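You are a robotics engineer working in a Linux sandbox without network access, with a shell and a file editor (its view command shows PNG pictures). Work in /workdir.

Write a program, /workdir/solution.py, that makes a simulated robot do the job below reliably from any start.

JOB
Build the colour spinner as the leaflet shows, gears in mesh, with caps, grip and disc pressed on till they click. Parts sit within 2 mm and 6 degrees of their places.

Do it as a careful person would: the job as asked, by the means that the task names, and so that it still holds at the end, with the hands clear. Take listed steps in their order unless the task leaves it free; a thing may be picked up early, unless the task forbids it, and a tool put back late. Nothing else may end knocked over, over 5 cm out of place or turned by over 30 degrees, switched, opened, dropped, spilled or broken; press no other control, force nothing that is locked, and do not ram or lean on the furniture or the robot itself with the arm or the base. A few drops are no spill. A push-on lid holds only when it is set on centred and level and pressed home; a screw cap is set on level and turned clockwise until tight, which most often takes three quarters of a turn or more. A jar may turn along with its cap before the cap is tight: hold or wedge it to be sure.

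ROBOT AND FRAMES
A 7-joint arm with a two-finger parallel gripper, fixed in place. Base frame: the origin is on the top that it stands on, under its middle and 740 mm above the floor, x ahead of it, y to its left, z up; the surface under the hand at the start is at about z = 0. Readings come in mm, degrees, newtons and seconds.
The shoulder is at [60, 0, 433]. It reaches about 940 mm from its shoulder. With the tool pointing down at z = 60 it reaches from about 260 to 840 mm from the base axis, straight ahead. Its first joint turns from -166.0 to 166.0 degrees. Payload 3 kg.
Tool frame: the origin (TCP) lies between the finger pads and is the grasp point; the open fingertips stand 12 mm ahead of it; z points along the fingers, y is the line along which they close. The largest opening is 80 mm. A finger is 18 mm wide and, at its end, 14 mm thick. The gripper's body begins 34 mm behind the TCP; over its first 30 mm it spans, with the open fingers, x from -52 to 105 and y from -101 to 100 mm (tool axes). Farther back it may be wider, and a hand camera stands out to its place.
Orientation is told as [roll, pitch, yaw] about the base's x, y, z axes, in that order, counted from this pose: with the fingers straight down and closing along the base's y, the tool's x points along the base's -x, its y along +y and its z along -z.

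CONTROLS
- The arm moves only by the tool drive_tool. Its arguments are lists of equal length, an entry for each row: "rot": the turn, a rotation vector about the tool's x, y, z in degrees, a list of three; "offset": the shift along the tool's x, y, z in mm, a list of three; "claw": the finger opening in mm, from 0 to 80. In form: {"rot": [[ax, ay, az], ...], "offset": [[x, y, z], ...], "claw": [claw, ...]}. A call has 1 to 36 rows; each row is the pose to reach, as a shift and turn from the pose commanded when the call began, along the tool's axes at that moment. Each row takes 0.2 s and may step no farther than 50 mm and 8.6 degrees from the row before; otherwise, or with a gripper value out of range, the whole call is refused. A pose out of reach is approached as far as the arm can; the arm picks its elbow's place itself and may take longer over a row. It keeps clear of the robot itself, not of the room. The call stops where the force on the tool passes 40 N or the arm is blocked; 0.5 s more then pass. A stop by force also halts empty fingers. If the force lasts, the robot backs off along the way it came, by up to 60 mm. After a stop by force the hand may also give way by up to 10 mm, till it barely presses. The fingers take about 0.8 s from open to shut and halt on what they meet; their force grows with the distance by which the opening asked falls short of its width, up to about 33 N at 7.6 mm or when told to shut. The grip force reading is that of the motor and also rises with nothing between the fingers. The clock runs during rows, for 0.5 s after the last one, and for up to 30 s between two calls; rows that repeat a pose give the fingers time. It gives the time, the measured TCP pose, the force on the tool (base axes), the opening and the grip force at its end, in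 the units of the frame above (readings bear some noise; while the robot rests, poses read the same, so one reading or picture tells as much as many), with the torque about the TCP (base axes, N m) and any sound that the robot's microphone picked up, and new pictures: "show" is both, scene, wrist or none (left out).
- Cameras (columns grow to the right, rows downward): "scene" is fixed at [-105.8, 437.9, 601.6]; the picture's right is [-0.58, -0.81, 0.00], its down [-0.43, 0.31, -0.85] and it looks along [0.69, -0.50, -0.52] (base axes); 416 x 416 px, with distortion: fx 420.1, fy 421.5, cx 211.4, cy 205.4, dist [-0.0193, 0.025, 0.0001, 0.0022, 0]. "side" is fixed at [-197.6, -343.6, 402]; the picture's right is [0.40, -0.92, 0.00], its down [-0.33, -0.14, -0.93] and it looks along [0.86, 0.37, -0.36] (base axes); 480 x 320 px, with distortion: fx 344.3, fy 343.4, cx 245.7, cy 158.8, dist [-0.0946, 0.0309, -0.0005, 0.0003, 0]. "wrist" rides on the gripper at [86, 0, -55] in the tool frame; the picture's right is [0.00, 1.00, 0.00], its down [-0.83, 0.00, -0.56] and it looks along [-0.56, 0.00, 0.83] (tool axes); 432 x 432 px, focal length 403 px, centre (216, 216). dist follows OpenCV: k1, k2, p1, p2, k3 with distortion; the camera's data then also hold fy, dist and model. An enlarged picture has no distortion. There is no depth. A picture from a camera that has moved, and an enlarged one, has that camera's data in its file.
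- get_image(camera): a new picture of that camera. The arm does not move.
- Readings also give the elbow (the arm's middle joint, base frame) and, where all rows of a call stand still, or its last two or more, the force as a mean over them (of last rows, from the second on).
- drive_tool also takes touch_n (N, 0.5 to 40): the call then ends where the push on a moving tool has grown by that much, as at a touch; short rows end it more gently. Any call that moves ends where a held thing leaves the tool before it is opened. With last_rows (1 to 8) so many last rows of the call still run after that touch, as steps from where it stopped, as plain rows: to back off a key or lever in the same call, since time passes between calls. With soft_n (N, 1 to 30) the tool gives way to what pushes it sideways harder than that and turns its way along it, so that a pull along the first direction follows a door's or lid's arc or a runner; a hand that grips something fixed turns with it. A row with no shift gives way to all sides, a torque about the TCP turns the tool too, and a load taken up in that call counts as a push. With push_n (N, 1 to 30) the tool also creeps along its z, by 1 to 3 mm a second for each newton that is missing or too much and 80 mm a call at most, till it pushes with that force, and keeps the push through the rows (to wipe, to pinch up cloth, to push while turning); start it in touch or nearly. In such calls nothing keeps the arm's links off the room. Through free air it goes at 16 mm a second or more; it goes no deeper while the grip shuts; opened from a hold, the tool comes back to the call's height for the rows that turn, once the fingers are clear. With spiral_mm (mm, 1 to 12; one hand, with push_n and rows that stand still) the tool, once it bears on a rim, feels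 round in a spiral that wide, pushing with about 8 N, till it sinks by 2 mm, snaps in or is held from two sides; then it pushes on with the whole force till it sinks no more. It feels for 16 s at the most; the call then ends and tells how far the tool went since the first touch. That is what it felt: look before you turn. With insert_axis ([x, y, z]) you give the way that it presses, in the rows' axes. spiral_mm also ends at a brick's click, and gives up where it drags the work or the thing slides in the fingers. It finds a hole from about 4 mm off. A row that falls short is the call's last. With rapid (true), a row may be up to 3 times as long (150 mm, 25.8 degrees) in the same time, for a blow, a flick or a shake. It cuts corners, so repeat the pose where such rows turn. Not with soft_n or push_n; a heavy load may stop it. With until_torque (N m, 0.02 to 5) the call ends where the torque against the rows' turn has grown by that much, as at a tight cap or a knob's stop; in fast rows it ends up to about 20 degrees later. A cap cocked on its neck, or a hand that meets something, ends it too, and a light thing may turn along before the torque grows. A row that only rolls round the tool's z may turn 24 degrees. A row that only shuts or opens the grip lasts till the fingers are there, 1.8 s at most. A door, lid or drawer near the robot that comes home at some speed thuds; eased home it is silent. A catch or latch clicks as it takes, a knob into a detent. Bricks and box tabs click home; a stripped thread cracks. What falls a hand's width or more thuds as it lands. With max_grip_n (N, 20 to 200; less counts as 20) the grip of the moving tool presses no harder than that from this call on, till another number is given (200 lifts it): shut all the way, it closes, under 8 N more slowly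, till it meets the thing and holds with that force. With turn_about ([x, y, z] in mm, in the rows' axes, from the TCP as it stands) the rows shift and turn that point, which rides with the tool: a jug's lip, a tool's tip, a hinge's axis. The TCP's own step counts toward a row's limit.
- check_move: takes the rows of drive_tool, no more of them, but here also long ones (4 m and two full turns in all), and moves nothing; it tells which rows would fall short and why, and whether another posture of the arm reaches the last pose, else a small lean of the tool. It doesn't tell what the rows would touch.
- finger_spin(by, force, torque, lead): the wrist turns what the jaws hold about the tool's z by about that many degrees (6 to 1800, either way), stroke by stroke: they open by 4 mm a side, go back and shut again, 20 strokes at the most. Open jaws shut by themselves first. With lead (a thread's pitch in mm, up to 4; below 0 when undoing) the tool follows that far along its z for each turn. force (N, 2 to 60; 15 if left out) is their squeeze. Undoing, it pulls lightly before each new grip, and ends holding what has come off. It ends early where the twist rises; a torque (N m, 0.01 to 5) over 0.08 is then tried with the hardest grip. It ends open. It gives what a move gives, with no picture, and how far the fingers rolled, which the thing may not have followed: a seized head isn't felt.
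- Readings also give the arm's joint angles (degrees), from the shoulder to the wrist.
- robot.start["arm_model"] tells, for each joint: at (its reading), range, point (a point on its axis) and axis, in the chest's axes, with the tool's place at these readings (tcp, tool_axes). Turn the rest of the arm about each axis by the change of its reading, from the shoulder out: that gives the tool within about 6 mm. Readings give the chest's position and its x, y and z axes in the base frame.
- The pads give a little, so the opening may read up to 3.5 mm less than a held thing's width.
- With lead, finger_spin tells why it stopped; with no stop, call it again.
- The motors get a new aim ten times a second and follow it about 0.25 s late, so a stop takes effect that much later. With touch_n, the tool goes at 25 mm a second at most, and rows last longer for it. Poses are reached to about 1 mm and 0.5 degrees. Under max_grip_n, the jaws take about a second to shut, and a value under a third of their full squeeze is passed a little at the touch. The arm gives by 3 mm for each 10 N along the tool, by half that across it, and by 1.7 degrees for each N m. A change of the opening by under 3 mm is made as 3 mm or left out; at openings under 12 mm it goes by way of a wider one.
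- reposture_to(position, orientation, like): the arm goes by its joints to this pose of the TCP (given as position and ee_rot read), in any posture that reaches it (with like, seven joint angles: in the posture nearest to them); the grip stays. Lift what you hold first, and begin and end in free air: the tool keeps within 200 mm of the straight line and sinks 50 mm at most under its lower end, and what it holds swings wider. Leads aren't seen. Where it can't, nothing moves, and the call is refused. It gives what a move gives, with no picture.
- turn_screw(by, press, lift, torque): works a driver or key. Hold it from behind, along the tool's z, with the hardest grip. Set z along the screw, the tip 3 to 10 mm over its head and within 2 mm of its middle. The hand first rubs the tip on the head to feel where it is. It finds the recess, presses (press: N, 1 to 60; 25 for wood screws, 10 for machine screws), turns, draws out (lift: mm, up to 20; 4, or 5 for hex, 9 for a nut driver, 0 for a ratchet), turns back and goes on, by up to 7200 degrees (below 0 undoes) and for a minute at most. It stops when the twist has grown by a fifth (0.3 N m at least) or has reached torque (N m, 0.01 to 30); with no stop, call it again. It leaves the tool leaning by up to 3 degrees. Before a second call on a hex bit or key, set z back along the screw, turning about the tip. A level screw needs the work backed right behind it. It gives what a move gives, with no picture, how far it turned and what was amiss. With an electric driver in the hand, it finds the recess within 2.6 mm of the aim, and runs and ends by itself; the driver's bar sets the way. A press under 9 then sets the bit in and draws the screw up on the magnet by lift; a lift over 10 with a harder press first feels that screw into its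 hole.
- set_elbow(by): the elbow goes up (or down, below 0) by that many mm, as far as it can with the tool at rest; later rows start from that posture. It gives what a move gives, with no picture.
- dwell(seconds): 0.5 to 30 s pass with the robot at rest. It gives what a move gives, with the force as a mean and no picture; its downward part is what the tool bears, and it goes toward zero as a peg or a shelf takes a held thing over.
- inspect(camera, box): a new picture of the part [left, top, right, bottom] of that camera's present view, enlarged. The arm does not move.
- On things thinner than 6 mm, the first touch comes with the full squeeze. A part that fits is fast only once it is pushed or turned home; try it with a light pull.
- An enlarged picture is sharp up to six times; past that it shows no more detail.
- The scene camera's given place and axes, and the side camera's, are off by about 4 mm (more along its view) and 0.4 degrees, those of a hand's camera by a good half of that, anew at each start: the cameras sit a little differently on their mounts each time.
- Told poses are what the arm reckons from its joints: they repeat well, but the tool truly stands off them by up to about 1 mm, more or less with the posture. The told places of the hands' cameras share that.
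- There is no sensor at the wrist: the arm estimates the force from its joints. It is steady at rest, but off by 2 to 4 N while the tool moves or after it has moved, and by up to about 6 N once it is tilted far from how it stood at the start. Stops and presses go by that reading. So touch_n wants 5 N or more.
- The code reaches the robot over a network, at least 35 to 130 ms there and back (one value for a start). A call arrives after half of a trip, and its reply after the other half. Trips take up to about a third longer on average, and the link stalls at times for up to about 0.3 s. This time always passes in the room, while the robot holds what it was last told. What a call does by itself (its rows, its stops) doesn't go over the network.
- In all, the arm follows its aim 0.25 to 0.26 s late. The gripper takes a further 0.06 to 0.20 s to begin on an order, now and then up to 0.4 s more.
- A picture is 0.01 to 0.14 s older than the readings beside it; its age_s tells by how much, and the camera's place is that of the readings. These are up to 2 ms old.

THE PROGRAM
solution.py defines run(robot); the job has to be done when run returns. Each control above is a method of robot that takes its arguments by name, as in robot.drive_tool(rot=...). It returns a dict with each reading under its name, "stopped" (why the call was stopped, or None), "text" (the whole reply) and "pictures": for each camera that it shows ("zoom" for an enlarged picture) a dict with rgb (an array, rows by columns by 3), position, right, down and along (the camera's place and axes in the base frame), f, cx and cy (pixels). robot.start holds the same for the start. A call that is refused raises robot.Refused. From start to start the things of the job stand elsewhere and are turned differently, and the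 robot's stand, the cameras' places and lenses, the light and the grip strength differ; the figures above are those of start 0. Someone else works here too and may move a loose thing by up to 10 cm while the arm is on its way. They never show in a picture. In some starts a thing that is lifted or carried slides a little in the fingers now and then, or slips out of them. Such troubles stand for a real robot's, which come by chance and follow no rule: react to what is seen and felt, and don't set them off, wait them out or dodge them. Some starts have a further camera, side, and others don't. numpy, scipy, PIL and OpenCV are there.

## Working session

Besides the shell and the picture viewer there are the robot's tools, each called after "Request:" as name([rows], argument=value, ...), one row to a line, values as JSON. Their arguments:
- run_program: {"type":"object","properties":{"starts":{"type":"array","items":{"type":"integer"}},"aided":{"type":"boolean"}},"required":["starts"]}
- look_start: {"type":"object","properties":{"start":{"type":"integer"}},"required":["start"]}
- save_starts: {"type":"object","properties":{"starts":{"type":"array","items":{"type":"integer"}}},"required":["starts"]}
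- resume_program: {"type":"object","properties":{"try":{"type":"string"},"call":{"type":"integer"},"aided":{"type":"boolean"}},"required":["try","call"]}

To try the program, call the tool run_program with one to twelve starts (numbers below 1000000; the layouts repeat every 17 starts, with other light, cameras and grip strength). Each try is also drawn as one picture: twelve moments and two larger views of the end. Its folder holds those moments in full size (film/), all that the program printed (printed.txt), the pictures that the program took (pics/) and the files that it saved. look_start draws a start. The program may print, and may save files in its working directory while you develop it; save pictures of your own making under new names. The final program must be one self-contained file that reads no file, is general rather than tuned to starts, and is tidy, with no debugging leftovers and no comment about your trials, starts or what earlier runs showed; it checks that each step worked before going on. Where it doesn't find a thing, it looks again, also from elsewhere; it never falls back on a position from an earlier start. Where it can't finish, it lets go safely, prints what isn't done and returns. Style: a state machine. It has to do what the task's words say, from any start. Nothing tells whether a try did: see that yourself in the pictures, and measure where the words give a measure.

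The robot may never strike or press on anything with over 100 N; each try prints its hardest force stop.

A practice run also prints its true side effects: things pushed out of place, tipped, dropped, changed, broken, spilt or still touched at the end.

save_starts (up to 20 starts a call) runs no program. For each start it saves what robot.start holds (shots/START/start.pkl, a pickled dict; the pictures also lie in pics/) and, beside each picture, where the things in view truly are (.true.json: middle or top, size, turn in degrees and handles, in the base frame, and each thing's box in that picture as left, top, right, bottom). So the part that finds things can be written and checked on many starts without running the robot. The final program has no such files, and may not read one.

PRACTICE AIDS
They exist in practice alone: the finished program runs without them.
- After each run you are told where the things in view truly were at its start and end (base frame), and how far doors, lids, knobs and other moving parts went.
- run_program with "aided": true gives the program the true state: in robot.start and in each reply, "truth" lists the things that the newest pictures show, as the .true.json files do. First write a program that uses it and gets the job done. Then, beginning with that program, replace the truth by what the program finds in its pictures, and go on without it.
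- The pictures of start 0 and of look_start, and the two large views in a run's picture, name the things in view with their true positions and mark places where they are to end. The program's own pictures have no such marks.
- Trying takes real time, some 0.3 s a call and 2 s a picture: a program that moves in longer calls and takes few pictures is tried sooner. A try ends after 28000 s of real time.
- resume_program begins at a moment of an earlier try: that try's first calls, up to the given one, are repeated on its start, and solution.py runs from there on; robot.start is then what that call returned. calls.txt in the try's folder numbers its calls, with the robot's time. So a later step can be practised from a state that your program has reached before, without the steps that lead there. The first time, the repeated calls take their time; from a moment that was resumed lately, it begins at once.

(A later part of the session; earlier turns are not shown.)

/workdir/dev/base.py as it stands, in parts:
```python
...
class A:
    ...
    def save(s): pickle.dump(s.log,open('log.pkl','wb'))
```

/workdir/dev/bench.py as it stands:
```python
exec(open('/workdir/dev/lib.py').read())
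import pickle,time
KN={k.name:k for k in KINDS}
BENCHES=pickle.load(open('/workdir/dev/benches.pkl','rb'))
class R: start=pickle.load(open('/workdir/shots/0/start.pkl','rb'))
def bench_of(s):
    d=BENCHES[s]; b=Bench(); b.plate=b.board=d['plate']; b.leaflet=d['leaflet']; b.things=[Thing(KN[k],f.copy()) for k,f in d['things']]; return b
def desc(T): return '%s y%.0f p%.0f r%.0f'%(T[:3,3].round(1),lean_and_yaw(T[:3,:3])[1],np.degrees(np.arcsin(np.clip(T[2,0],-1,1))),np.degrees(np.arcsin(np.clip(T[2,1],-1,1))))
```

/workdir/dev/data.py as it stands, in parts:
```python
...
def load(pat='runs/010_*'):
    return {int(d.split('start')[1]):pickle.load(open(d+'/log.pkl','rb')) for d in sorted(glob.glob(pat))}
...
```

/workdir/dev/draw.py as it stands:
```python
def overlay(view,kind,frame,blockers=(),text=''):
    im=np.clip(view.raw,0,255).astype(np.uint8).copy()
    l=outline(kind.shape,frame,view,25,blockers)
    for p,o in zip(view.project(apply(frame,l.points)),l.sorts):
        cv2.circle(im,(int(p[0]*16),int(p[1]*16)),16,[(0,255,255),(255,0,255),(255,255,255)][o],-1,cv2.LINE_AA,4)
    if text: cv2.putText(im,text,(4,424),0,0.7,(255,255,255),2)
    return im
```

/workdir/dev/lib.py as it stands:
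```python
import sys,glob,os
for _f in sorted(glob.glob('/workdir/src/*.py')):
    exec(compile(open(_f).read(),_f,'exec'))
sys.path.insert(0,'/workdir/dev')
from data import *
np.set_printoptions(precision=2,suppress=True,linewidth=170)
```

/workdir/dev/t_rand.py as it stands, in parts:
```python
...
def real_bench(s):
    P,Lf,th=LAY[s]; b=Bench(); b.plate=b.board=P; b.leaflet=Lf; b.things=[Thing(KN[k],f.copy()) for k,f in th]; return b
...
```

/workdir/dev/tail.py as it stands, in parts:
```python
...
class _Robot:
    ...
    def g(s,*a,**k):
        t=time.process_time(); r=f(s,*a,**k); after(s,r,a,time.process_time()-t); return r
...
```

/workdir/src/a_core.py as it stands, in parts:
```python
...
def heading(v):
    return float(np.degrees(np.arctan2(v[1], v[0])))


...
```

```bash
cd /workdir; cat src/i_builder.py
```

```text
# ---------------------------------------------------------------- the job

TOUCH = 16.0
PRESS, HARDEST_PRESS = 30.0, 40.0
MOST_VISITS = 20


class State(Enum):
    FIND_PLATE = auto()
    CALIBRATE = auto()
    SURVEY = auto()
    NEXT_STEP = auto()
    SEARCH = auto()
    APPROACH = auto()
    NUDGE = auto()
    GRASP = auto()
    CARRY = auto()
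    SET_DOWN = auto()
    INSERT = auto()
    PRESS = auto()
    VERIFY = auto()
    LOST = auto()
    GIVE_UP = auto()
    FINISH = auto()
    END = auto()


class Builder:
    """The state machine. Each state is a method that returns the next state."""

    def __init__(self, robot):
        self.arm, self.bench = Arm(robot), Bench()
        self.eye, self.planner = Eye(self.arm, self.bench), Planner(self.arm, self.bench)
        self.step = self.thing = self.held = self.plan = self.last_seen = None
        self.plate_checked = self.slid = False
        self.visits = Counter()

    def run(self):
        state = State.FIND_PLATE
        while state is not State.END:
            self.visits[state] += 1
            if self.visits[state] > MOST_VISITS:
                state = {State.GIVE_UP: State.FINISH, State.FINISH: State.END}.get(state, State.GIVE_UP)
                continue
            try:
                state = getattr(self, state.name.lower())()
            except self.arm.robot.Refused:
                self.arm.rest()

    # -- moves that several states share

    def travel(self, goal, opening=OPEN):
        """Brings the hand to a pose by a way above the things; tells whether it got there."""
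        arm, carried = self.arm, self.thing if self.held is not None else None
        arm.claw = arm.claw if carried else opening
        balls = np.vstack([body_balls(), finger_balls(round(arm.opening)), finger_balls(round(max(arm.opening, arm.claw)))])
        if carried:
            balls = np.vstack([balls, moved_balls(self.held, carried.kind.shape.balls)])
        arm.raise_elbow()
        path = next(filter(arm.can_follow, self.planner.routes(goal, balls, self.bench.solids(carried))), None)
        arrived = path is not None and arm.follow(path + [goal])
        if carried:
            carried.frame = arm.at @ self.held
        if not arrived:
            self.planner.failed.append(goal)
        return arrived

    def look_at(self, target, distance, yaws, slants):
        for _ in range(3):
            plan = self.planner.viewpoint(target, distance, yaws, slants, 0 if self.held is None else 14)
            if not plan:
                return False
            if self.travel(plan.tool):
                return self.arm.rest()
        return False

    def any_yaw(self):
        return heading(-self.arm.aim[:3, 0]) + np.arange(0, 360, 30)

    def measure_plate(self):
        """Measures the plate from the side of its letters; tells whether it was there."""
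        plate = self.bench.plate
        yaws = heading(plate[:3, 1]) + np.array([0, 20, -20, 40, -40, 60, -60])
        if self.look_at(apply(plate, (0, -10, 35)), 200, yaws, (42, 32, 50, 20)) and self.eye.track_plate():
            return True
        self.planner.failed.append(self.arm.aim)
        return False

    def track_plate(self):
        """Measures the plate. If it is not at its last place, looks for it from above."""
        bench, last = self.bench, self.bench.plate
        for _ in range(3):
            if self.measure_plate():
                return True
            if self.look_at(last[:3, 3], 450, self.any_yaw(), (0, 10, 20)):
                score, plate = find_plate(self.eye.picture())
                if score > 0.4 and distance_between(plate, last) < 150:
                    bench.move_plate(shifted(plate, Z * last[2, 3]))
                    if self.measure_plate():
                        return True
                    bench.move_plate(last)
        return False

    def reach_in(self):
        """Goes gently from over the part to the planned pose; backs out if something is in the way."""
        arm, plan = self.arm, self.plan
        arm.claw = plan.opening
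        arm.move(plan.hover, plan.hover)
        if arm.move(plan.tool, plan.tool, step=5, touch_n=8) or arm.is_near(plan.tool, 2.5, 2):
            return True
        self.planner.failed.append(plan.hover)
        arm.move(plan.hover)
        return False

    def holds(self):
        return abs(self.arm.opening + 1 - grip_width(self.thing.kind.shape, self.held)) < 3.5

    def let_go(self):
        """Opens the fingers a little and draws them back along their length."""
        arm = self.arm
        self.thing.frame, self.held = arm.at @ self.held, None
        arm.set_claw(self.plan.opening)
        arm.move(arm.aim @ pose(-Z * 14), step=7)
        arm.move(arm.aim @ pose(-Z * (HOVER - 14)))

    def lower(self, goal, force=TOUCH):
        """Goes down to a pose or to a touch; returns the height that is left."""
        self.arm.move(goal, goal, step=4, touch_n=force)
        return self.arm.at[2, 3] - goal[2, 3]

    def twist(self, angle):
        """Turns the held part about its axle."""
        axle = self.bench.seat(self.step)[0][:3, 3]
        self.arm.move(pose(axle, turn(Z * angle)) @ pose(-axle) @ self.arm.aim)

    # -- finding the kit

    def find_plate(self):
        arm, bench = self.arm, self.bench
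        bench.plate = None
        if arm.at[2, 3] < 380:
            arm.move(shifted(arm.aim, Z * (390 - arm.aim[2, 3])))
        places = list(product((480, 640), sorted((0, 45, -45, 90, -90), key=lambda azimuth: abs(azimuth - arm.home_azimuth))))
        radius, azimuth = places[(self.visits[State.FIND_PLATE] - 1) % len(places)]
        if self.look_at(turn(Z * azimuth) @ (radius, 0, 0), 570, [azimuth], (8, 16, 24)):
            view = self.eye.picture()
            score, plate = find_plate(view)
            if score > 0.6:
                bench.plate = bench.board = plate
                return State.CALIBRATE
        return State.FIND_PLATE

    def calibrate(self):
        """Measures the plate's place and the camera's seat from the marks on the plate, seen from several sides."""
        bench, camera = self.bench, self.eye.camera
        grey = board_grey(self.eye.whole, bench.plate)
        camera.gains = grey[1] / grey
        yaw, sightings = heading(-bench.plate[:3, 0]), []
        for turned, slant, distance in ((0, 34, 230), (0, 50, 230), (90, 34, 230), (90, 5, 230), (180, 34, 230), (180, 34, 170)):
            target = apply(bench.plate, (0, -15, PLATE_TOP))
            if self.look_at(target, distance, yaw + turned + np.array([0, -30, 30]), slant + np.array([0, -10, 10, -20])):
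                view = self.eye.zoom(target, 95)
                sightings.append((view, see_marks(view, bench.plate, 10)))
                if sum(len(marks) for _, marks in sightings) >= 2:
                    bench.plate, _ = adjust(sightings, bench.plate, camera)
        sightings = [(view, see_marks(view, bench.plate, 3, bench.axles())) for view, _ in sightings]
        if sum(len(marks) for _, marks in sightings) >= 12:
            bench.plate, misfit = adjust(sightings, bench.plate, camera)
            if misfit < 0.4:
                bench.board = bench.plate
                return State.SURVEY
        camera.seat = np.eye(4)
        return State.FIND_PLATE

    def survey(self):
        """Finds the leaflet and the parts from above."""
        bench = self.bench
        yaws = heading(-bench.plate[:3, 0]) + np.array([0, 180, 30, 150, -30, 210, 60, 120])
        if self.look_at(apply(bench.plate, (0, 60, 0)), 600, yaws, (0, 10, -10, 20)):
            score, leaflet = find_leaflet([self.eye.picture()], bench.plate)
            bench.leaflet = leaflet if score > 0.5 else None
        for x in (-220, 0, 220):
            if bench.missing(SURE_FIT) and self.look_at(apply(bench.plate, (x, 10, 0)), 470, yaws, (0, 10, -10, 20)):
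                self.eye.scan()
        return State.SEARCH if bench.missing() else State.NEXT_STEP

    def search(self):
        """Looks for the missing parts: first round the place where one was last seen, then at all ground not yet seen."""
        bench = self.bench
        cells = grid(bench.board, (-460, -200), (460, 240), 20, 8).reshape(-1, 3)
        cells = cells[np.min([solid.distance(cells) for solid in bench.tall_solids()], axis=0) > 0]
        origin = bench.plate[:3, 3] if self.last_seen is None else self.last_seen
        for slants in ((0, 15, 30, 45), (35, 50, 20)):
            unseen = cells
            while len(unseen) and bench.missing():
                near = np.linalg.norm(unseen[:, None] - unseen, axis=2) < 70
                target = unseen[np.argmax(near.sum(1) * np.exp(-np.linalg.norm(unseen - origin, axis=1) / 120))]
                done = np.linalg.norm(unseen - target, axis=1) < 45
                if self.look_at(target, 340, self.any_yaw(), slants):
                    view = self.eye.scan(plate_too=self.last_seen is not None)
                    done |= view.shows(view.project(unseen), 35) & ~view.hidden(unseen, self.eye.blockers())
                unseen = unseen[~done]
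            self.eye.mistakes.clear()
        return State.NEXT_STEP if not self.step or bench.loose(self.step.kind) else State.GIVE_UP

    # -- one step of the leaflet

    def next_step(self):
        done = [thing.step for thing in self.bench.things]
        step = next((step for step in STEPS if step not in done), None)
        if step is not self.step:
            self.step = step
            self.visits.clear()
            self.planner.failed.clear()
        if not step:
            return State.FINISH
        loose = self.bench.loose(step.kind)
        if not loose:
            return State.SEARCH
        self.thing = min(loose, key=lambda thing: gap(thing.middle, self.bench.plate[:3, 3]))
        return State.APPROACH

    def approach(self):
        """Brings the open hand over the part. The part is measured from there, or first from elsewhere if it is out of sight."""
        thing, plan = self.thing, self.planner.taking(self.thing, self.step)
        in_sight = plan and self.planner.sight_room(plan.hover, thing.middle) > 7
        if in_sight:
            if not (self.travel(plan.hover, plan.opening) and self.arm.rest()):
                return State.APPROACH
        elif not any(self.look_at(thing.middle, distance, self.any_yaw(), (34, 20, 45, 5, 55, 65)) for distance in (190, 260, 340)):
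            return State.GIVE_UP
        if not self.eye.locate(thing):
            self.eye.mistakes.append((thing.kind, thing.middle))
            return State.LOST
        self.plan = self.planner.taking(thing, self.step)
        if not self.plan:
            return State.APPROACH if in_sight else State.GIVE_UP
        there = self.arm.is_near(self.plan.hover, 10, 12) if in_sight else self.travel(self.plan.hover, self.plan.opening)
        if not there:
            return State.APPROACH
        return State.GRASP if self.plan.stroke is None else State.NUDGE

    def nudge(self):
        """Pushes the part to where it can be taken."""
        arm, plan = self.arm, self.plan
        if self.reach_in():
            arm.move(shifted(plan.tool, plan.stroke), step=2, touch_n=8)
            self.thing.frame = shifted(self.thing.frame, (arm.at - plan.tool)[:3, 3] * (1, 1, 0))
            arm.move(shifted(arm.aim, -3 * unit(plan.stroke)))
            arm.move(arm.aim @ pose(-Z * HOVER), step=20)
        return State.APPROACH

    def grasp(self):
        arm, plan = self.arm, self.plan
        if not self.reach_in():
            return State.APPROACH
        arm.set_claw(0)
        self.held = pinched(self.thing.kind.shape, inverse(plan.tool) @ self.thing.frame)
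        if not self.holds():
            self.held = None
            arm.set_claw(plan.opening)
            arm.move(plan.hover)
            return State.APPROACH
        if self.thing.perched and self.step.clicks:
            return State.PRESS
        rise = 8
        if self.thing.perched:
            rise += self.bench.seat(self.step)[1] - self.thing.frame[2, 3]
        arm.move(shifted(arm.aim, Z * rise), step=6)
        if arm.arrived:
            arm.move(shifted(plan.hover, Z * rise), step=20)
        self.thing.perched = self.plate_checked = self.slid = False
        return State.CARRY

    def placing(self):
        """A part that has slid in the fingers is not pressed on, but put down and taken anew."""
        task = self.thing, self.held, self.step
        return (not (self.slid and self.step.clicks) and self.planner.fitting(*task)) or self.planner.setting_down(*task)

    def carry(self):
        """Brings the part over its place, and measures there how it sits in the fingers."""
        arm = self.arm
        plan = self.placing()
        if not plan:
            return State.GIVE_UP
        arrived = self.holds() and self.travel(plan.hover) and arm.rest()
        if not self.holds():
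            return State.LOST
        if not arrived:
            return State.CARRY
        held = self.eye.fit_held(self.thing, self.held)
        if held is not None:
            self.slid |= np.linalg.norm(apply(held - self.held, self.thing.kind.shape.grasp_point)) > 3.5
            self.held = held
        self.thing.frame = arm.at @ self.held
        if plan.final and not self.eye.sight(self.step) and not self.plate_checked:
            self.plate_checked = True
            return State.CARRY if self.track_plate() else State.GIVE_UP
        self.plan = self.placing()
        if not (self.plan and arm.is_near(self.plan.hover, 12 if self.plan.final else 35, 20)):
            return State.CARRY
        return State.INSERT if self.plan.final else State.SET_DOWN

    def set_down(self):
        """Puts the part on the board, to take it again in a better way."""
        arm, plan, thing = self.arm, self.plan, self.thing
        arm.move(plan.hover, shifted(plan.tool, Z * 14), step=15)
        self.lower(plan.tool, 6)
        if not self.holds():
            return State.LOST
        self.let_go()
        thing.frame = settled(thing.kind.shape, thing.frame)
        return State.APPROACH

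    def insert(self):
        """Lowers the part over its axle. It feels for the bore where it meets the tip, and for the gaps where it meets teeth."""
        arm, plan, step = self.arm, self.plan, self.step
        seat, tip = self.bench.seat(step)
        over = shifted(plan.tool, Z * (tip - (plan.tool @ self.held)[2, 3]))
        arm.move(shifted(over, Z * 28), step=15)
        for height in (10, 2.5):
            arm.move(*[shifted(over, Z * height)] * 2, step=12)
            arm.make_up(0.5)
        goal, arm.clicks, last, remedies = shifted(plan.tool, -Z), 0, np.inf, 0
        while remedies < 5:
            left = self.lower(goal)
            if not self.holds():
                return State.LOST
            on_tip = (arm.at @ self.held)[2, 3] > tip - (2.2 if step.clicks else 3)
            if not on_tip and (left < 2.5 or step.clicks):
                break
            if last - left < 1:
                remedies += 1
                if on_tip and remedies > 1:
                    arm.move(shifted(arm.aim, Z * 20), step=8)
                    return State.CARRY
                if on_tip:
                    arm.press(10, spiral_mm=4)
                elif step.meshes:
                    arm.move(shifted(arm.aim, Z * 3))
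                    self.twist(step.kind.shape.pitch * (-1) ** remedies * 0.3 * remedies)
            goal, last = shifted(arm.at, Z * (goal - arm.at)[2, 3]), left
        if step.clicks:
            return State.PRESS
        pin_astray = heading((inverse(seat) @ arm.at @ self.held)[:, 0])
        if step.kind.shape.cranked and left < 2.5 and 2 < abs(pin_astray) < 12:
            arm.move(shifted(arm.at, Z * 0.3))
            self.twist(-pin_astray)
        self.let_go()
        return State.VERIFY

    def press(self):
        """Presses till the part clicks."""
        arm = self.arm
        for options in ({}, {'spiral_mm': 2}):
            if not arm.clicks:
                arm.press(PRESS, **options)
                arm.ease()
            if not arm.clicks:
                self.lower(shifted(arm.aim, -Z * 25), HARDEST_PRESS)
                arm.ease()
        self.thing.clicked, arm.clicks = arm.clicks > 0, 0
        self.let_go()
        return State.VERIFY

    def verify(self):
        """Looks whether the part sits at its place. One that should have clicked is pressed once more if it did not."""
        if not self.track_plate():
            return State.GIVE_UP
        thing, (seat, tip) = self.thing, self.bench.seat(self.step)
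        thing.frame = spun(seat, heading((inverse(seat) @ thing.frame)[:, 0]))
        fit = self.eye.fit_upright(thing, tip - seat[2, 3])
        if fit.quality < GOOD_FIT and not thing.clicked:
            return State.LOST
        spin = heading((inverse(seat) @ fit.frame)[:, 0])
        silent = self.step.clicks and self.visits[State.PRESS] < 2
        astray = thing.kind.shape.cranked and abs(spin) > 5 and self.visits[State.INSERT] < 3
        if not thing.clicked and (silent or astray or fit.frame[2, 3] - seat[2, 3] > 1.5):
            thing.frame, thing.perched = fit.frame, True
            return State.APPROACH
        thing.frame = spun(seat, spin)
        thing.step, thing.quality, thing.perched = self.step, 1.0, False
        return State.NEXT_STEP

    def lost(self):
        self.last_seen, self.held = self.thing.middle * (1, 1, 0), None
        self.bench.things.remove(self.thing)
        return State.SEARCH

    # -- the end

    def give_up(self):
        """Puts down what the hand holds."""
        arm = self.arm
        if self.held is not None:
            self.plan = self.planner.setting_down(self.thing, self.held, self.step)
            if not (self.plan and self.travel(self.plan.hover)):
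                self.plan = Plan(0, shifted(arm.aim, -Z * arm.aim[2, 3]), opening=arm.opening + 10)
            self.lower(self.plan.tool, 6)
            self.let_go()
        return State.FINISH

    def finish(self):
        """Takes the hand clear, and tells what is not done."""
        arm = self.arm
        self.travel(shifted(arm.aim, Z * np.clip(200 - arm.aim[2, 3], 0, 120)))
        done = [thing.step for thing in self.bench.things]
        left = [str(step) for step in STEPS if step not in done]
        print('Not done: ' + '; '.join(left) if left else 'The colour spinner is built.')
        return State.END


def run(robot):
    Builder(robot).run()
```

```bash
cd /workdir; cat src/h_eye.py; cat dev/t_rand.py; cat dev/tail.py | head -120
```

```text
# ---------------------------------------------------------------- looking

class Eye:
    """Takes pictures with the wrist camera and finds the parts in them."""

    def __init__(self, arm, bench):
        self.arm, self.bench, self.camera = arm, bench, Camera()
        self.whole = View(arm.robot.start['pictures']['wrist'], self.camera)
        self.mistakes = []

    def view_in(self, reply, name):
        view = View(reply['pictures'][name], self.camera)
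        self.arm.compare(view.told)
        return view

    def picture(self):
        self.whole = self.view_in(self.arm.robot.get_image(camera='wrist'), 'wrist')
        return self.whole

    def zoom(self, target, radius):
        """An enlarged picture of what lies within a radius of a point."""
        local = apply(inverse(self.arm.at @ CAMERA_MOUNT @ self.camera.seat), target)
        f, size, depth = self.whole.f, self.whole.size, max(local[2], 1)
        half = int(np.clip(f * radius / depth, size.min() / 12, size.min() / 2 - 1))
        column, row = np.clip(size / 2 + f * local[:2] / depth, half, size - half).astype(int).tolist()
        box = [column - half, row - half, column + half, row + half]
        return self.view_in(self.arm.robot.inspect(camera='wrist', box=box), 'zoom')

    def fingers(self):
        inner = self.arm.opening / 2
        boxes = (((-9, inner + 1, -8), (9, inner + 14, TIP)), ((-11, inner + 8, -34), (11, inner + 27, -6)))
        return [Solid.box(spun(self.arm.at, side), *box) for side in (0, 180) for box in boxes]

    def blockers(self, without=None):
        bench = self.bench
        slabs = [Solid.box(frame, low + 0.7, high - 0.7) for frame, (low, high) in ((bench.board, BOARD), (bench.plate, PLATE))]
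        return self.fingers() + bench.tall_solids() + slabs + bench.axles() + bench.parts(without)

    def fit_loose(self, kind, spot, slack, known=None):
        view = self.zoom(spot, kind.shape.size + slack + 2)
        return fit_loose(view, kind, spot, self.bench, slack, self.blockers(known), known.frame[:3, 2] if known else Z)

    def scan(self, plate_too=False):
        """Notes the missing parts that are in view, each after a close look. Returns the whole picture."""
        bench, view = self.bench, self.picture()
        blockers = self.fingers() + bench.tall_solids() + [Solid.box(bench.plate, PLATE[0] - 3, PLATE[1] + (3, 3, 8))] * (not plate_too)
        spots = spot_parts(view, bench, bench.missing(SURE_FIT), blockers)
        tries = Counter()
        for _, kind, place in sorted(spots, key=lambda spot: (KINDS.index(spot[1]), -spot[0])):
            known = view.hidden([view.ground(view.project(place), place[2] / 2)], bench.parts())[0]
            mistaken = any(other is kind and gap(place, spot) < 12 for other, spot in self.mistakes)
            whole = view.shows(view.project(place), kind.shape.size * view.scale(place))
            if kind in bench.missing(SURE_FIT) and whole and not known and not mistaken and tries[kind] < kind.count + 2:
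                tries[kind] += 1
                fit = self.fit_loose(kind, place, 6 + 0.35 * kind.shape.height)
                if fit.quality > GOOD_FIT:
                    bench.note(Thing(kind, fit.frame, fit.quality))
        return view

    def locate(self, thing):
        """Measures anew the pose of a part near its last place; tells whether it is there."""
        if thing.perched:
            fit = self.fit_upright(thing, 4)
        else:
            fit = self.fit_loose(thing.kind, thing.middle, 8, thing)
        if fit.quality > GOOD_FIT:
            thing.frame, thing.quality = fit.frame, fit.quality
        return fit.quality > GOOD_FIT

    def fit_upright(self, thing, rise):
        """Fits a part on its axle, where it may sit up to rise mm higher than thought."""
        shape = thing.kind.shape
        view = self.zoom(thing.middle + Z * rise / 2, shape.size + rise / 2 + 5)
        fitter = Fitter(view, thing.kind, thing.middle, 1, self.fingers() + self.bench.parts(thing))
        guesses = [shifted(thing.frame, Z * height) for height in np.arange(-3, rise + 1, 1.5)]
        return fitter.fit(guesses, (0.3, 0.3, 3, 1, 1, 1), slide=False)

    def fit_held(self, thing, held):
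        """The pose of the held part in the hand, or None if the picture does not show it."""
        shape = thing.kind.shape
        middle = apply(self.arm.at @ held, shape.middle)
        view = self.zoom(middle, shape.size + 8)
        tool = view.told @ inverse(CAMERA_MOUNT)
        frame, across = tool @ held, tool[:3, 1]
        fitter = Fitter(view, thing.kind, middle, 1, self.fingers())
        pivot = apply(tool, 3 * Z)
        slid = [shifted(frame, way * length) for way in (frame[:3, 2], Z) for length in np.arange(-9, 4, 1.5)]
        turned = [pose(pivot, turn(across * pitch)) @ shifted(guess, -pivot) for pitch in (-6, 6, -12, 12, -20, 20) for guess in slid]
        fits = [(odds, fitter.fit(guesses, (1, 0.3, 3, 1, 6, 1), tool[:3, :3], slide=False, any_spin=False))
                for odds, guesses in ((1.0, [frame]), (0.95, slid), (0.88, turned))]
        _, fit = max(fits, key=lambda pair: pair[0] * pair[1].merit)
        return inverse(tool) @ fit.frame if fit.quality > GOOD_FIT else None

    def sight(self, step):
        """Measures the axle's tip, or the part whose pin takes the step's part; tells whether it is about where it should be."""
        bench, (x, top) = self.bench, AXLES[step.axle]
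        if step.mate and step.clicks:
            target = bench.mate(step)
        else:
            target = Thing(AXLE_TIP, bench.plate @ pose((x, 0, top - AXLE_TIP.shape.height)))
        view = self.zoom(target.middle, target.kind.shape.size + 8)
        fitter = Fitter(view, target.kind, target.middle, 3, self.fingers() + bench.parts(target))
        fit = fitter.fit([target.frame], (2, 2, 0.1, 0.3, 0.3, 0.1))
        if fit.quality < GOOD_FIT or gap(fit.frame[:3, 3], target.frame[:3, 3]) > 2.5:
            return False
        bench.move_plate(shifted(bench.plate, (fit.frame - target.frame)[:3, 3] * (1, 1, 0)))
        target.frame = spun(target.frame, heading((inverse(target.frame) @ fit.frame)[:, 0]))
        return True

    def track_plate(self):
        """Measures the plate anew by its marks; tells whether they are near their last places."""
        bench = self.bench
        view, plate = self.zoom(apply(bench.plate, (-12, -15, PLATE_TOP)), 88), bench.plate
        for slack in (10, 3):
            marks = see_marks(view, plate, slack, self.blockers())
            if len(marks) < 3:
                return False
            plate, misfit = adjust([(view, marks)], plate)
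        if misfit < 0.5:
            bench.move_plate(plate)
        return misfit < 0.5
exec(open('/workdir/dev/bench.py').read())
LAY=pickle.load(open('/workdir/dev/layouts.pkl','rb'))
def real_bench(s):
    P,Lf,th=LAY[s]; b=Bench(); b.plate=b.board=P; b.leaflet=Lf; b.things=[Thing(KN[k],f.copy()) for k,f in th]; return b
def rand_bench(seed):
    if seed<17: return real_bench(seed)
    rg=np.random.default_rng(seed); b=Bench(); P=b.plate=b.board=LAY[rg.integers(17)][0]
    s=rg.integers(17); b.leaflet=P@inverse(LAY[s][0])@LAY[s][1]
    for kind in KINDS:
        for n in range(kind.count):
            for _ in range(500):
                P0,_l,th=LAY[rg.integers(17)]; c=[f for k,f in th if k==kind.name]; c.sort(key=lambda f:(inverse(P0)@f)[0,3]); F=inverse(P0)@c[n]; sh=kind.shape
                m=apply(F,sh.middle); fixed=kind in (COLOUR_DISC,YELLOW_GEAR)
                if not fixed: m[:2]+=rg.uniform(-25,25,2)
                lying=F[2,2]<.5 or (sh.lies and rg.random()<.06)
                w=apply(P,m); lv=b.support(w)
                if lv>P[2,3]+15 or (b.support(w,sh.radius*.8)!=b.support(w,-sh.radius*.8)) or m[1]<-182: continue
                ax=turn(Z*rg.uniform(0,360))@(turn(Y*sh.lies[0]) if lying else np.eye(3))
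                fr=centred(sh,np.r_[w[:2],lv+(sh.lies[1] if lying else sh.height/2)],ax)
                bl=moved_balls(shifted(fr,Z),sh.balls)
                if not fixed and (clearance(bl,b.obstacles())<6 or clearance(bl,[b.tall_solids()[-1]])<14 or clearance(bl,b.parts())<18 or clearance(bl,[Solid.box(np.eye(4),(-300,-131,-10),(150,217,102))])<0): continue
                if not fixed and any(gap(w,apply(P,q))<sh.size+42 for q in ((-110,-97,0),(260,10,0))): continue
                b.things.append(Thing(kind,fr)); break
            else: raise Exception(kind.name)
    return b
def sim(s):
    b=rand_bench(s); arm=Arm(R); pl=Planner(arm,b); out=[]; T0=time.process_time(); notes=[]
    stat=Counter()
    def route(goal,balls,solids):
        used=['d']
        for n in ('joint_crossing','arc_crossing','lifted_crossing'):
            setattr(pl,n,lambda *a,n=n,**k:(k or used.append(n[0]),getattr(Planner,n)(pl,*a,**k))[1])
        r=next(pl.routes(goal,balls,solids),None); stat[used[-1] if r else 'none']+=1
        if r:
            stat['rows']+=len(r); P=[arm.aim]+r
            assert max(distance_between(x,y) for x,y in zip(P,P[1:]))<49 and max(turn_between(x,y) for x,y in zip(P,P[1:]))<8.5
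            arm.joints=arm.kinematics.solve(goal)
        return r
    for st in STEPS:
        th=min(b.loose(st.kind),key=lambda t:gap(t.middle,b.plate[:3,3])); p=None; tag=''; m0=apply(inverse(b.plate),th.middle).round(); w0=th.middle.round()
        for n in range(10):
            g=pl.taking(th,st)
            if g is None: tag+='?'; break
            if pl.sight_room(g.hover,th.middle)<=7:
                tag+='v' if any(pl.viewpoint(th.middle,d,np.arange(0,360,30),(34,20,45,5,55,65)) for d in (190,260,340)) else 'V'
            if route(g.hover,hand_balls(round(g.opening)),b.solids()) is None: tag+='r'; pl.failed.append(g.hover); continue
            arm.aim=g.hover
            if g.stroke is not None: th.frame=shifted(th.frame,g.stroke*.95); th.frame=shifted(th.frame,Z*(b.support(th.middle)-lowest(th.frame,th.kind.shape.balls))); tag+='N'; continue
            held=pinched(th.kind.shape,inverse(g.tool)@th.frame)
            p=pl.fitting(th,held,st) or pl.setting_down(th,held,st)
            if not p: tag+='P'; break
            if route(p.hover,hand_balls(20),b.solids(th)) is None: tag+='R'
            arm.aim=p.hover; F=p.tool@held
            if p.final: th.frame=F; tag+='.'; break
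            th.frame=settled(th.kind.shape,F); tag+='D'
        bad=not tag.endswith('.') or any(c in tag for c in 'VrR')
        if bad: notes.append('%s board%s base%s tilt%.0f'%(th.kind.name,m0[:2],w0[:2],angle_between(th.frame[:3,2],Z)))
        th.frame=spun(b.seat(st)[0],heading((inverse(b.plate)@th.frame)[:,0]) if not th.kind.shape.cranked else 0); th.step=st; out.append(tag); pl.failed.clear()
    return '%s %s %s %.0fs %s'%('BAD' if notes else 'ok ',s,' '.join(out),time.process_time()-T0,'; '.join(notes))+' '+str(dict(stat))
if __name__=='__main__':
    from multiprocessing import Pool
    a=sys.argv[1:]; seeds=range(*map(int,a[0].split('-'))) if '-' in a[0] else list(map(int,a))
    for l in Pool(2).imap(sim,seeds): print(l,flush=True)


# ---- development only
import pickle, time, traceback
_L=open('log.txt','w'); _VIEWS=[]; _B=[None]
np.set_printoptions(precision=1,suppress=True,linewidth=200)
def log(*a): print(*a,file=_L,flush=True)
def _d(T): return '%s y%.0f p%.0f r%.0f'%(T[:3,3],lean_and_yaw(T[:3,:3])[1],np.degrees(np.arcsin(np.clip(T[2,0],-1,1))),np.degrees(np.arcsin(np.clip(T[2,1],-1,1))))
def _p(T):
    P=_B[0].bench.plate; F=inverse(P)@T; return '%s tilt%.1f spin%.1f'%(F[:3,3],angle_between(F[:3,2],Z),heading(F[:3,0] if F[2,2]>.7 else F[:3,2]))
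class _Robot:
    def __init__(s,r): s.r=r; s.start=r.start; s.Refused=r.Refused; s.n=0; s.truth=[]
    def __getattr__(s,name):
        def call(**k):
            s.n+=1
            try: r=getattr(s.r,name)(**k)
            except s.r.Refused as e: log('   REFUSED',s.n,name,e); raise
            if name=='check_move':
                t=r if isinstance(r,str) else r['text']
                if 'would fall short' in t: log('   CHECK',s.n,t[:300])
                return t
            s.truth=r.get('truth',s.truth)
            if name in('get_image','inspect'): return r
            ex=[l for l in r['text'].split('\n') if l.split(':')[0] not in('time','position','ee_rot','contact_force','moment','opening','grasp_force','joint angles','elbow','chest position','chest axes','mean force','stops so far') and not l.startswith('joints allow')]
            o={a:b for a,b in k.items() if a not in('rot','offset','claw','insert_axis')}
            if ex or (o and name!='dwell'): log('   #%d'%s.n,name[:5],o,'t%.0f'%r['time'],r['position'],'F',r['contact_force'],'op',r['opening'],' | '.join(e[:170].replace('the force on the tool changed by as much as was asked; the commanded pose now lies on the row\'s line, as far along as the tool got','touch') for e in ex))
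            return r
        return call
def _wrap(cls,name,after):
    f=getattr(cls,name)
    def g(s,*a,**k):
        t=time.process_time(); r=f(s,*a,**k); after(s,r,a,time.process_time()-t); return r
    setattr(cls,name,g)
def _state(s,r,a,t): log('>',r.name,'#%d t%.0f cpu%.0f'%(s.arm.robot.n,s.arm.reply['time'],time.process_time()),s.step if r is State.APPROACH else '')
for _s in State:
    if _s is not State.END: _wrap(Builder,_s.name.lower(),_state)
_wrap(Builder,'travel',lambda s,r,a,t: r or log('   TRAVEL FAILED',_d(a[0]),'at',_d(s.arm.at),s.arm.reply['joint angles']))
def _tw(s,r,a,t):
    j=s.arm.kinematics.solve(s.arm.at)
    if r and (j is None or np.abs(j-s.arm.joints).max()>30): log('   TWISTED',_d(s.arm.at),np.round(s.arm.joints),j)
_wrap(Builder,'travel',_tw)
for _n in('arc_crossing','lifted_crossing'): _wrap(Planner,_n,lambda s,r,a,t,n=_n: r and log('   ROUTE',n,_d(a[0]),'>',_d(a[1])))
for _n in('grasp','fitting','setting_down','end_grasp','nudge'):
    _wrap(Planner,_n,lambda s,r,a,t,n=_n: len(a)>(2 if n=='grasp' else 3) or log('   plan',n,r and (_d(r.tool)+' c%.0f'%r.cost),'%.1fs'%t))
_zoom=Eye.zoom
def _z(s,*a):
    v=_zoom(s,*a); s.last=v; return v
Eye.zoom=_z
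def _keep(s,tag,kind,frame,q,**k):
    v=s.last; n=len(_VIEWS); _VIEWS.append(dict(tag=tag,kind=kind.name,frame=frame,q=q,raw=v.raw.astype(np.uint8),told=v.told,f=v.f,centre=v.centre,at=s.arm.at,opening=s.arm.opening,plate=s.bench.plate,seat=s.camera.seat,gains=s.camera.gains,things=[(t.kind.name,t.frame) for t in s.bench.things],**k))
    tr=''
    if frame is not None:
        m=apply(frame,kind.shape.middle); c=[np.array(t['centre'])-m for t in s.arm.robot.truth if 'centre' in t and (t['name']==kind.name or t['name']=='double gear' and kind.shape is DOUBLE_GEAR)]
        if c: tr='truth-fit %s'%min(c,key=np.linalg.norm)
    return 'v%d %s %s q%.2f'%(n,tag,kind.name,q),tr
def _a(s,r,a,t): h,tr=_keep(s,'loose',a[0],r.frame,r.quality,spot=a[1],slack=a[2]); log('  ',h,_p(r.frame),tr,'%.1fs'%t)
_wrap(Eye,'fit_loose',_a)
def _b(s,r,a,t): h,tr=_keep(s,'upright',a[0].kind,r.frame,r.quality,guess=a[0].frame,rise=a[1]); log('  ',h,_p(r.frame),tr,'%.1fs'%t)
_wrap(Eye,'fit_upright',_b)
_Q=[None]
_wrap(Fitter,'fit',lambda s,r,a,t:_Q.__setitem__(0,r))
def _c(s,r,a,t):
    h,tr=_keep(s,'held',a[0].kind,_Q[0].frame if r is None else s.last.told@inverse(CAMERA_MOUNT)@r,_Q[0].quality,guess=a[1]); g=a[0].kind.shape.grasp_point
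    log('  ',h,'none' if r is None else 'moved %s turned %s'%(apply(r,g)-apply(a[1],g),swing(a[1][:3,2],r[:3,2])),tr,'%.1fs'%t)
_wrap(Eye,'fit_held',_c)
def _e(s,r,a,t):
    k=s.bench.mate(a[0]).kind if a[0].mate and a[0].clicks else AXLE_TIP
    h,tr=_keep(s,'sight',k,_Q[0].frame,_Q[0].quality); log('  ',h,r)
_wrap(Eye,'sight',_e)
_wrap(Eye,'track_plate',lambda s,r,a,t: r or log('  ',_keep(s,'PLATE NOT TRACKED',AXLE_TIP,None,0)))
_mp=Bench.move_plate
def _m(s,f): d=inverse(s.plate)@f; log('   plate moved %.2f %.2f %.2fdeg'%(d[0,3],d[1,3],heading(d[:3,0]))); _mp(s,f)
Bench.move_plate=_m
def run(robot):
    b=_B[0]=Builder(_Robot(robot))
    try: b.run()
    except Exception: traceback.print_exc(limit=-3,file=_L); print('CRASH',traceback.format_exc()[-300:])
    finally:
        _L.flush(); pickle.dump(dict(views=_VIEWS,plate=b.bench.plate,leaflet=b.bench.leaflet),open('views.pkl','wb'))
```

```bash
cd /workdir; cat /tmp/t6.py; ls runs/022_start85 runs/022_start85/film; cat /tmp/rand1.txt | cut -c1-150 | head -20
```

```text
exec(open('/workdir/dev/t_rand.py').read().rsplit("\nif __name",1)[0])
for s in (0,4):
  for dy in (0,-2):
    b=real_bench(s); arm=Arm(R); pl=Planner(arm,b); K=arm.kinematics
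    th=min(b.loose(GOLD_CAP),key=lambda t:t.middle[0]); b.things=[th]; th.frame=shifted(th.frame,b.plate[:3,1]*dy*(1 if s==0 else -.5)); print(th.middle)
    for name,f in (('fine',lambda:pl.grasp(th,STEPS[9],spacing=3)),('nudge',lambda:pl.nudge(th))):
        t=time.time(); p=f(); print(name,p and (desc(p.tool),round(p.cost),p.opening,p.stroke),'%.1fs'%(time.time()-t))
runs/022_start85:
calls.txt
film
film.png
log.txt
pics
printed.txt
solution.py
views.pkl

runs/022_start85/film:
00_0s.png
01_24s.png
02_55s.png
03_80s.png
04_103s.png
05_131s.png
06_177s.png
07_221s.png
08_278s.png
09_345s.png
10_464s.png
11_564s.png
ok  17 . . . . . . . . . . D. . 22s  {'j': 26, 'rows': 242}
ok  18 . . . . . . . . . . D. . 17s  {'j': 25, 'rows': 286, 'd': 1}
ok  19 . . . . . . . . . D. D. . 22s  {'j': 28, 'rows': 278}
ok  20 DD. . . . . . . . . D. . . 27s  {'j': 28, 'rows': 245, 'd': 2}
ok  21 . . . . . . . . D. . D. . 28s  {'j': 28, 'rows': 277}
ok  22 D. . . . . . . . . . DD. . 26s  {'j': 29, 'rows': 298, 'd': 1}
ok  23 . . . . . . . . . . DD. . 24s  {'j': 26, 'rows': 249, 'd': 2}
ok  24 D. . . . . . . . . . DD. . 22s  {'j': 30, 'rows': 270}
ok  25 . DD. . . . . . . . D. DD. . 37s  {'j': 32, 'rows': 294, 'd': 2}
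ok  26 . . . . . . . . . . DD. . 25s  {'j': 28, 'rows': 269}
ok  27 . . . . . . . . . . DD. . 25s  {'j': 28, 'rows': 282}
ok  28 . . . . . . . . . . . . 20s  {'j': 24, 'rows': 204}
ok  29 . . . . . . . . . . D. . 19s  {'j': 26, 'rows': 312}
ok  30 . . . . . . . . . D. D. . 21s  {'j': 27, 'rows': 249, 'd': 1}
ok  31 . . . . . . . . . . DD. . 25s  {'j': 28, 'rows': 288}
ok  32 . . . . . D. . . . DD. D. . 23s  {'j': 32, 'rows': 311}
ok  33 DD. . . . . . . . . . DD. . 26s  {'j': 31, 'rows': 330, 'd': 1}
ok  34 . D. . . . . . . . . D. . 26s  {'j': 27, 'rows': 279, 'd': 1}
ok  35 . . . . . . . . . . D. . 20s  {'j': 26, 'rows': 228}
ok  36 . . . . . D. . . . D. D. . 25s  {'j': 29, 'rows': 274, 'd': 1}
```

View /workdir/runs/022_start85/film/10_464s.png

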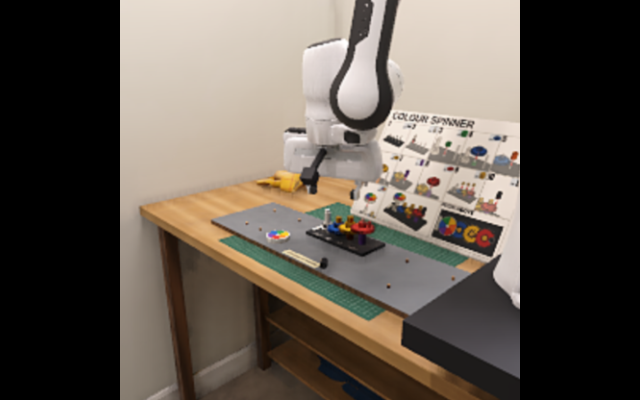

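```bash
cd /workdir; cat dev/bench.py; OMP_NUM_THREADS=1 python3 /tmp/t6.py; grep -n "axle cap q" runs/022_start85/log.txt | head; cat dev/views.py | head -40
```

```text
exec(open('/workdir/dev/lib.py').read())
import pickle,time
KN={k.name:k for k in KINDS}
BENCHES=pickle.load(open('/workdir/dev/benches.pkl','rb'))
class R: start=pickle.load(open('/workdir/shots/0/start.pkl','rb'))
def bench_of(s):
    d=BENCHES[s]; b=Bench(); b.plate=b.board=d['plate']; b.leaflet=d['leaflet']; b.things=[Thing(KN[k],f.copy()) for k,f in d['things']]; return b
def desc(T): return '%s y%.0f p%.0f r%.0f'%(T[:3,3].round(1),lean_and_yaw(T[:3,:3])[1],np.degrees(np.arcsin(np.clip(T[2,0],-1,1))),np.degrees(np.arcsin(np.clip(T[2,1],-1,1))))
[ 216.43 -129.53    6.35]
fine ('[ 217.1 -135.7   15.4] y-84 p20 r-0', 51, np.float64(27.8), None) 4.6s
nudge ('[ 244.5 -135.9   17.9] y-75 p11 r-11', 266, 0, array([-36.71,  -9.84,   0.  ])) 2.6s
[ 216.44 -127.53    6.35]
fine ('[ 217.3 -135.9   15.7] y-84 p20 r-0', 52, np.float64(27.8), None) 4.7s
nudge ('[ 242.4 -135.6   16.8] y-75 p14 r4', 286, 0, array([-38.,   0.,   0.])) 2.9s
[101.56 232.33   8.07]
fine None 2.8s
nudge ('[ 76.1 229.2  17.1] y90 p42 r0', 160, 0, array([26.87, 26.87,  0.  ])) 0.7s
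[102.27 231.62   8.07]
fine None 2.7s
nudge ('[ 76.8 228.5  17.1] y90 p42 r0', 162, 0, array([26.87, 26.87,  0.  ])) 0.7s
17:   v12 loose axle cap q0.83 [279.4  68.9  -0. ] tilt0.1 spin178.8  1.0s
18:   v13 loose axle cap q0.82 [   5.9 -124.4   12. ] tilt0.1 spin178.2  0.9s
34:   v28 loose axle cap q0.76 [-178.1 -166.6    0. ] tilt0.0 spin179.1  0.5s
173:   v57 loose axle cap q0.84 [   6.4 -125.1   11.9] tilt0.0 spin-176.5  0.4s
179:   v58 held axle cap q0.77 moved [-1.1  0.2  0.2] turned [-0.   0.4 -0. ]  0.3s
189:   v60 upright axle cap q0.85 [-17.2   0.1  50.9] tilt0.1 spin-152.5  0.2s
193:   v61 loose axle cap q0.80 [-177.6 -167.5   -0.1] tilt0.0 spin-179.3  0.4s
199:   v62 held axle cap q0.77 moved [-1.2  0.2  1. ] turned [-0.1  0.1  0. ]  0.3s
209:   v64 upright axle cap q0.60 [17.2  0.  60.9] tilt0.1 spin-161.3  0.2s
217:   v65 loose axle cap q0.75 [278.9  69.2  -0. ] tilt0.1 spin179.9  0.7s
exec(open('/workdir/dev/lib.py').read()); exec(open('/workdir/dev/draw.py').read())
import pickle
KN={k.name:k for k in KINDS+[AXLE_TIP]}
def run_views(d): return pickle.load(open(glob.glob('/workdir/runs/'+d+'*')[0]+'/views.pkl','rb'))
def mkview(r):
    c=Camera(); c.seat=r['seat']; c.gains=r['gains']
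    v=View.__new__(View); v.told=r['told']; v.camera=c; v.raw=r['raw'].astype(np.float32); v.f=r['f']; v.centre=r['centre']; v.size=np.array(v.raw.shape[1::-1]); return v
def show(specs,cols=4,sz=300,plain=False):
    ims=[];lab=[]
    for s in specs:
        d,ns=s.split(':'); D=run_views(d)
        for n in ns.split(','):
            r=D['views'][int(n)]; v=mkview(r)
            ims.append(v.raw if r['frame'] is None or plain else overlay(v,KN[r['kind']],r['frame'])); lab.append('%s v%s %s %.2f'%(d[4:],n,r['tag'],r['q']))
    sheet(ims,cols,sz,labels=lab)
if __name__=='__main__' and len(sys.argv)>1 and ':' in sys.argv[1]: show([a for a in sys.argv[1:] if ':' in a],plain='-p' in sys.argv)
```

```bash
cd /workdir; cat > /tmp/t7.py <<'E'
exec(open('/workdir/dev/t_rand.py').read().rsplit("\nif __name",1)[0])
D=pickle.load(open('/workdir/runs/022_start85/views.pkl','rb'))
r=D['views'][65]
b=real_bench(0); print('real plate',b.plate[:3,3],heading(b.plate[:3,0]),'leaflet',b.leaflet[:3,3],heading(b.leaflet[:3,0]))
print('run plate',D['plate'][:3,3],heading(D['plate'][:3,0]),'leaflet',D['leaflet'][:3,3],heading(D['leaflet'][:3,0]))
print(r['frame'][:3,3])
for s in (0,):
    import json
    for f in glob.glob('/workdir/shots/0/pics/*true.json'):
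        for t in json.load(open(f)):
            if 'cap' in t['name'] or 'leaf' in t['name'] or 'board' in t['name']: print(f[-20:],t)
E
OMP_NUM_THREADS=1 python3 /tmp/t7.py | cut -c1-300; ls runs/022_start85/pics | tail -8; ls shots | tr '\n' ' '
```

```text
real plate [495.38 -60.51   0.06] 179.76502949841975 leaflet [ 416.49 -212.67    0.06] 175.76502949841975
run plate [494.22 -59.21   0.53] 179.8712918857018 leaflet [ 415.94 -209.72    0.53] 175.8956492175106
[ 215.16 -127.75    0.49]
374_zoom.json
374_zoom.png
375_zoom.json
375_zoom.png
380_zoom.json
380_zoom.png
392_zoom.json
392_zoom.png
0 1 10 11 12 13 14 15 16 2 3 4 5 6 7 8 9 Traceback (most recent call last):
  File "/tmp/t7.py", line 11, in <module>
    if 'cap' in t['name'] or 'leaf' in t['name'] or 'board' in t['name']: print(f[-20:],t)
                ~^^^^^^^^
TypeError: string indices must be integers, not 'str'
```

```bash
cd /workdir; python3 - <<'E'
import json,glob
d=json.load(open(glob.glob('/workdir/shots/0/pics/*scene.true.json')[0]))
print(d.keys())
for k,v in d.items():
    if isinstance(v,list):
        for t in v: print({a:b for a,b in t.items() if a!='box'})
E
python3 - <<'E'
from PIL import Image
ims=[Image.open('/workdir/runs/022_start85/pics/%s_zoom.png'%n).resize((432,432)) for n in (380,392)]
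import glob
fs=sorted(glob.glob('/workdir/runs/022_start85/pics/*wrist.png')); print(fs)
ims+= [Image.open(f) for f in fs[1:4]]
W=Image.new('RGB',(432*3,864))
for i,m in enumerate(ims): W.paste(m,(432*(i%3),432*(i//3)))
W.save('/workdir/pics/g.png')
E
```

```text
dict_keys(['time_s', 'things'])
{'name': 'gear plate', 'centre': [495.0, -60.0, 46.0], 'size': [170.0, 76.0, 67.0], 'yaw': -180.0, 'tilt': 0, 'foot_top_z': [12.0, 79.0]}
{'name': 'tall pinion', 'centre': [465.0, -159.0, 26.0], 'size': [30.0, 30.0, 51.0], 'yaw': 89.0, 'tilt': 0, 'foot_top_z': [0.0, 51.0]}
{'name': 'short spacer', 'centre': [780.0, 120.0, 5.0], 'size': [16.0, 16.0, 10.0], 'yaw': 114.0, 'tilt': 0, 'foot_top_z': [0.0, 10.0]}
{'name': 'medium spacer', 'centre': [286.0, 20.0, 22.0], 'size': [16.0, 16.0, 20.0], 'yaw': -90.0, 'tilt': 0, 'foot_top_z': [12.0, 32.0]}
{'name': 'long spacer', 'centre': [654.0, -10.0, 27.0], 'size': [16.0, 16.0, 30.0], 'yaw': -87.0, 'tilt': 0, 'foot_top_z': [12.0, 42.0]}
{'name': 'double gear', 'centre': [787.0, -46.0, 22.0], 'size': [51.0, 51.0, 19.0], 'yaw': 115.0, 'tilt': 0, 'foot_top_z': [12.0, 31.0]}
{'name': 'double gear', 'centre': [235.0, -70.0, 22.0], 'size': [51.0, 51.0, 19.0], 'yaw': -180.0, 'tilt': 0, 'foot_top_z': [12.0, 31.0]}
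{'name': 'crank gear', 'centre': [335.0, -70.0, 25.0], 'size': [51.0, 51.0, 25.0], 'yaw': -180.0, 'tilt': 0, 'foot_top_z': [12.0, 37.0]}
{'name': 'axle cap', 'centre': [673.0, 107.0, 7.0], 'size': [14.0, 14.0, 13.0], 'yaw': 12.0, 'tilt': 0, 'foot_top_z': [0.0, 13.0]}
{'name': 'axle cap', 'centre': [489.0, 65.0, 19.0], 'size': [14.0, 14.0, 13.0], 'yaw': -26.0, 'tilt': 0, 'foot_top_z': [12.0, 25.0]}
{'name': 'axle cap', 'centre': [215.0, -129.0, 7.0], 'size': [14.0, 14.0, 13.0], 'yaw': -85.0, 'tilt': 0, 'foot_top_z': [0.0, 13.0]}
{'name': 'crank grip', 'centre': [439.0, 59.0, 20.0], 'size': [15.0, 15.0, 24.0], 'yaw': -178.0, 'tilt': 90, 'foot_top_z': [12.0, 27.0]}
{'name': 'colour disc', 'centre': [605.0, 38.0, 18.0], 'size': [52.0, 52.0, 11.0], 'yaw': 180.0, 'tilt': 0, 'foot_top_z': [12.0, 23.0]}
{'name': 'gear project board', 'centre': [495.0, -20.0, 10.0], 'size': [660.0, 200.0, 19.0], 'yaw': 180.0, 'tilt': 0, 'foot_top_z': [0.0, 19.0]}
['/workdir/runs/022_start85/pics/000_wrist.png', '/workdir/runs/022_start85/pics/005_wrist.png', '/workdir/runs/022_start85/pics/039_wrist.png', '/workdir/runs/022_start85/pics/044_wrist.png', '/workdir/runs/022_start85/pics/055_wrist.png', '/workdir/runs/022_start85/pics/070_wrist.png', '/workdir/runs/022_start85/pics/080_wrist.png', '/workdir/runs/022_start85/pics/089_wrist.png', '/workdir/runs/022_start85/pics/097_wrist.png', '/workdir/runs/022_start85/pics/105_wrist.png']
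```

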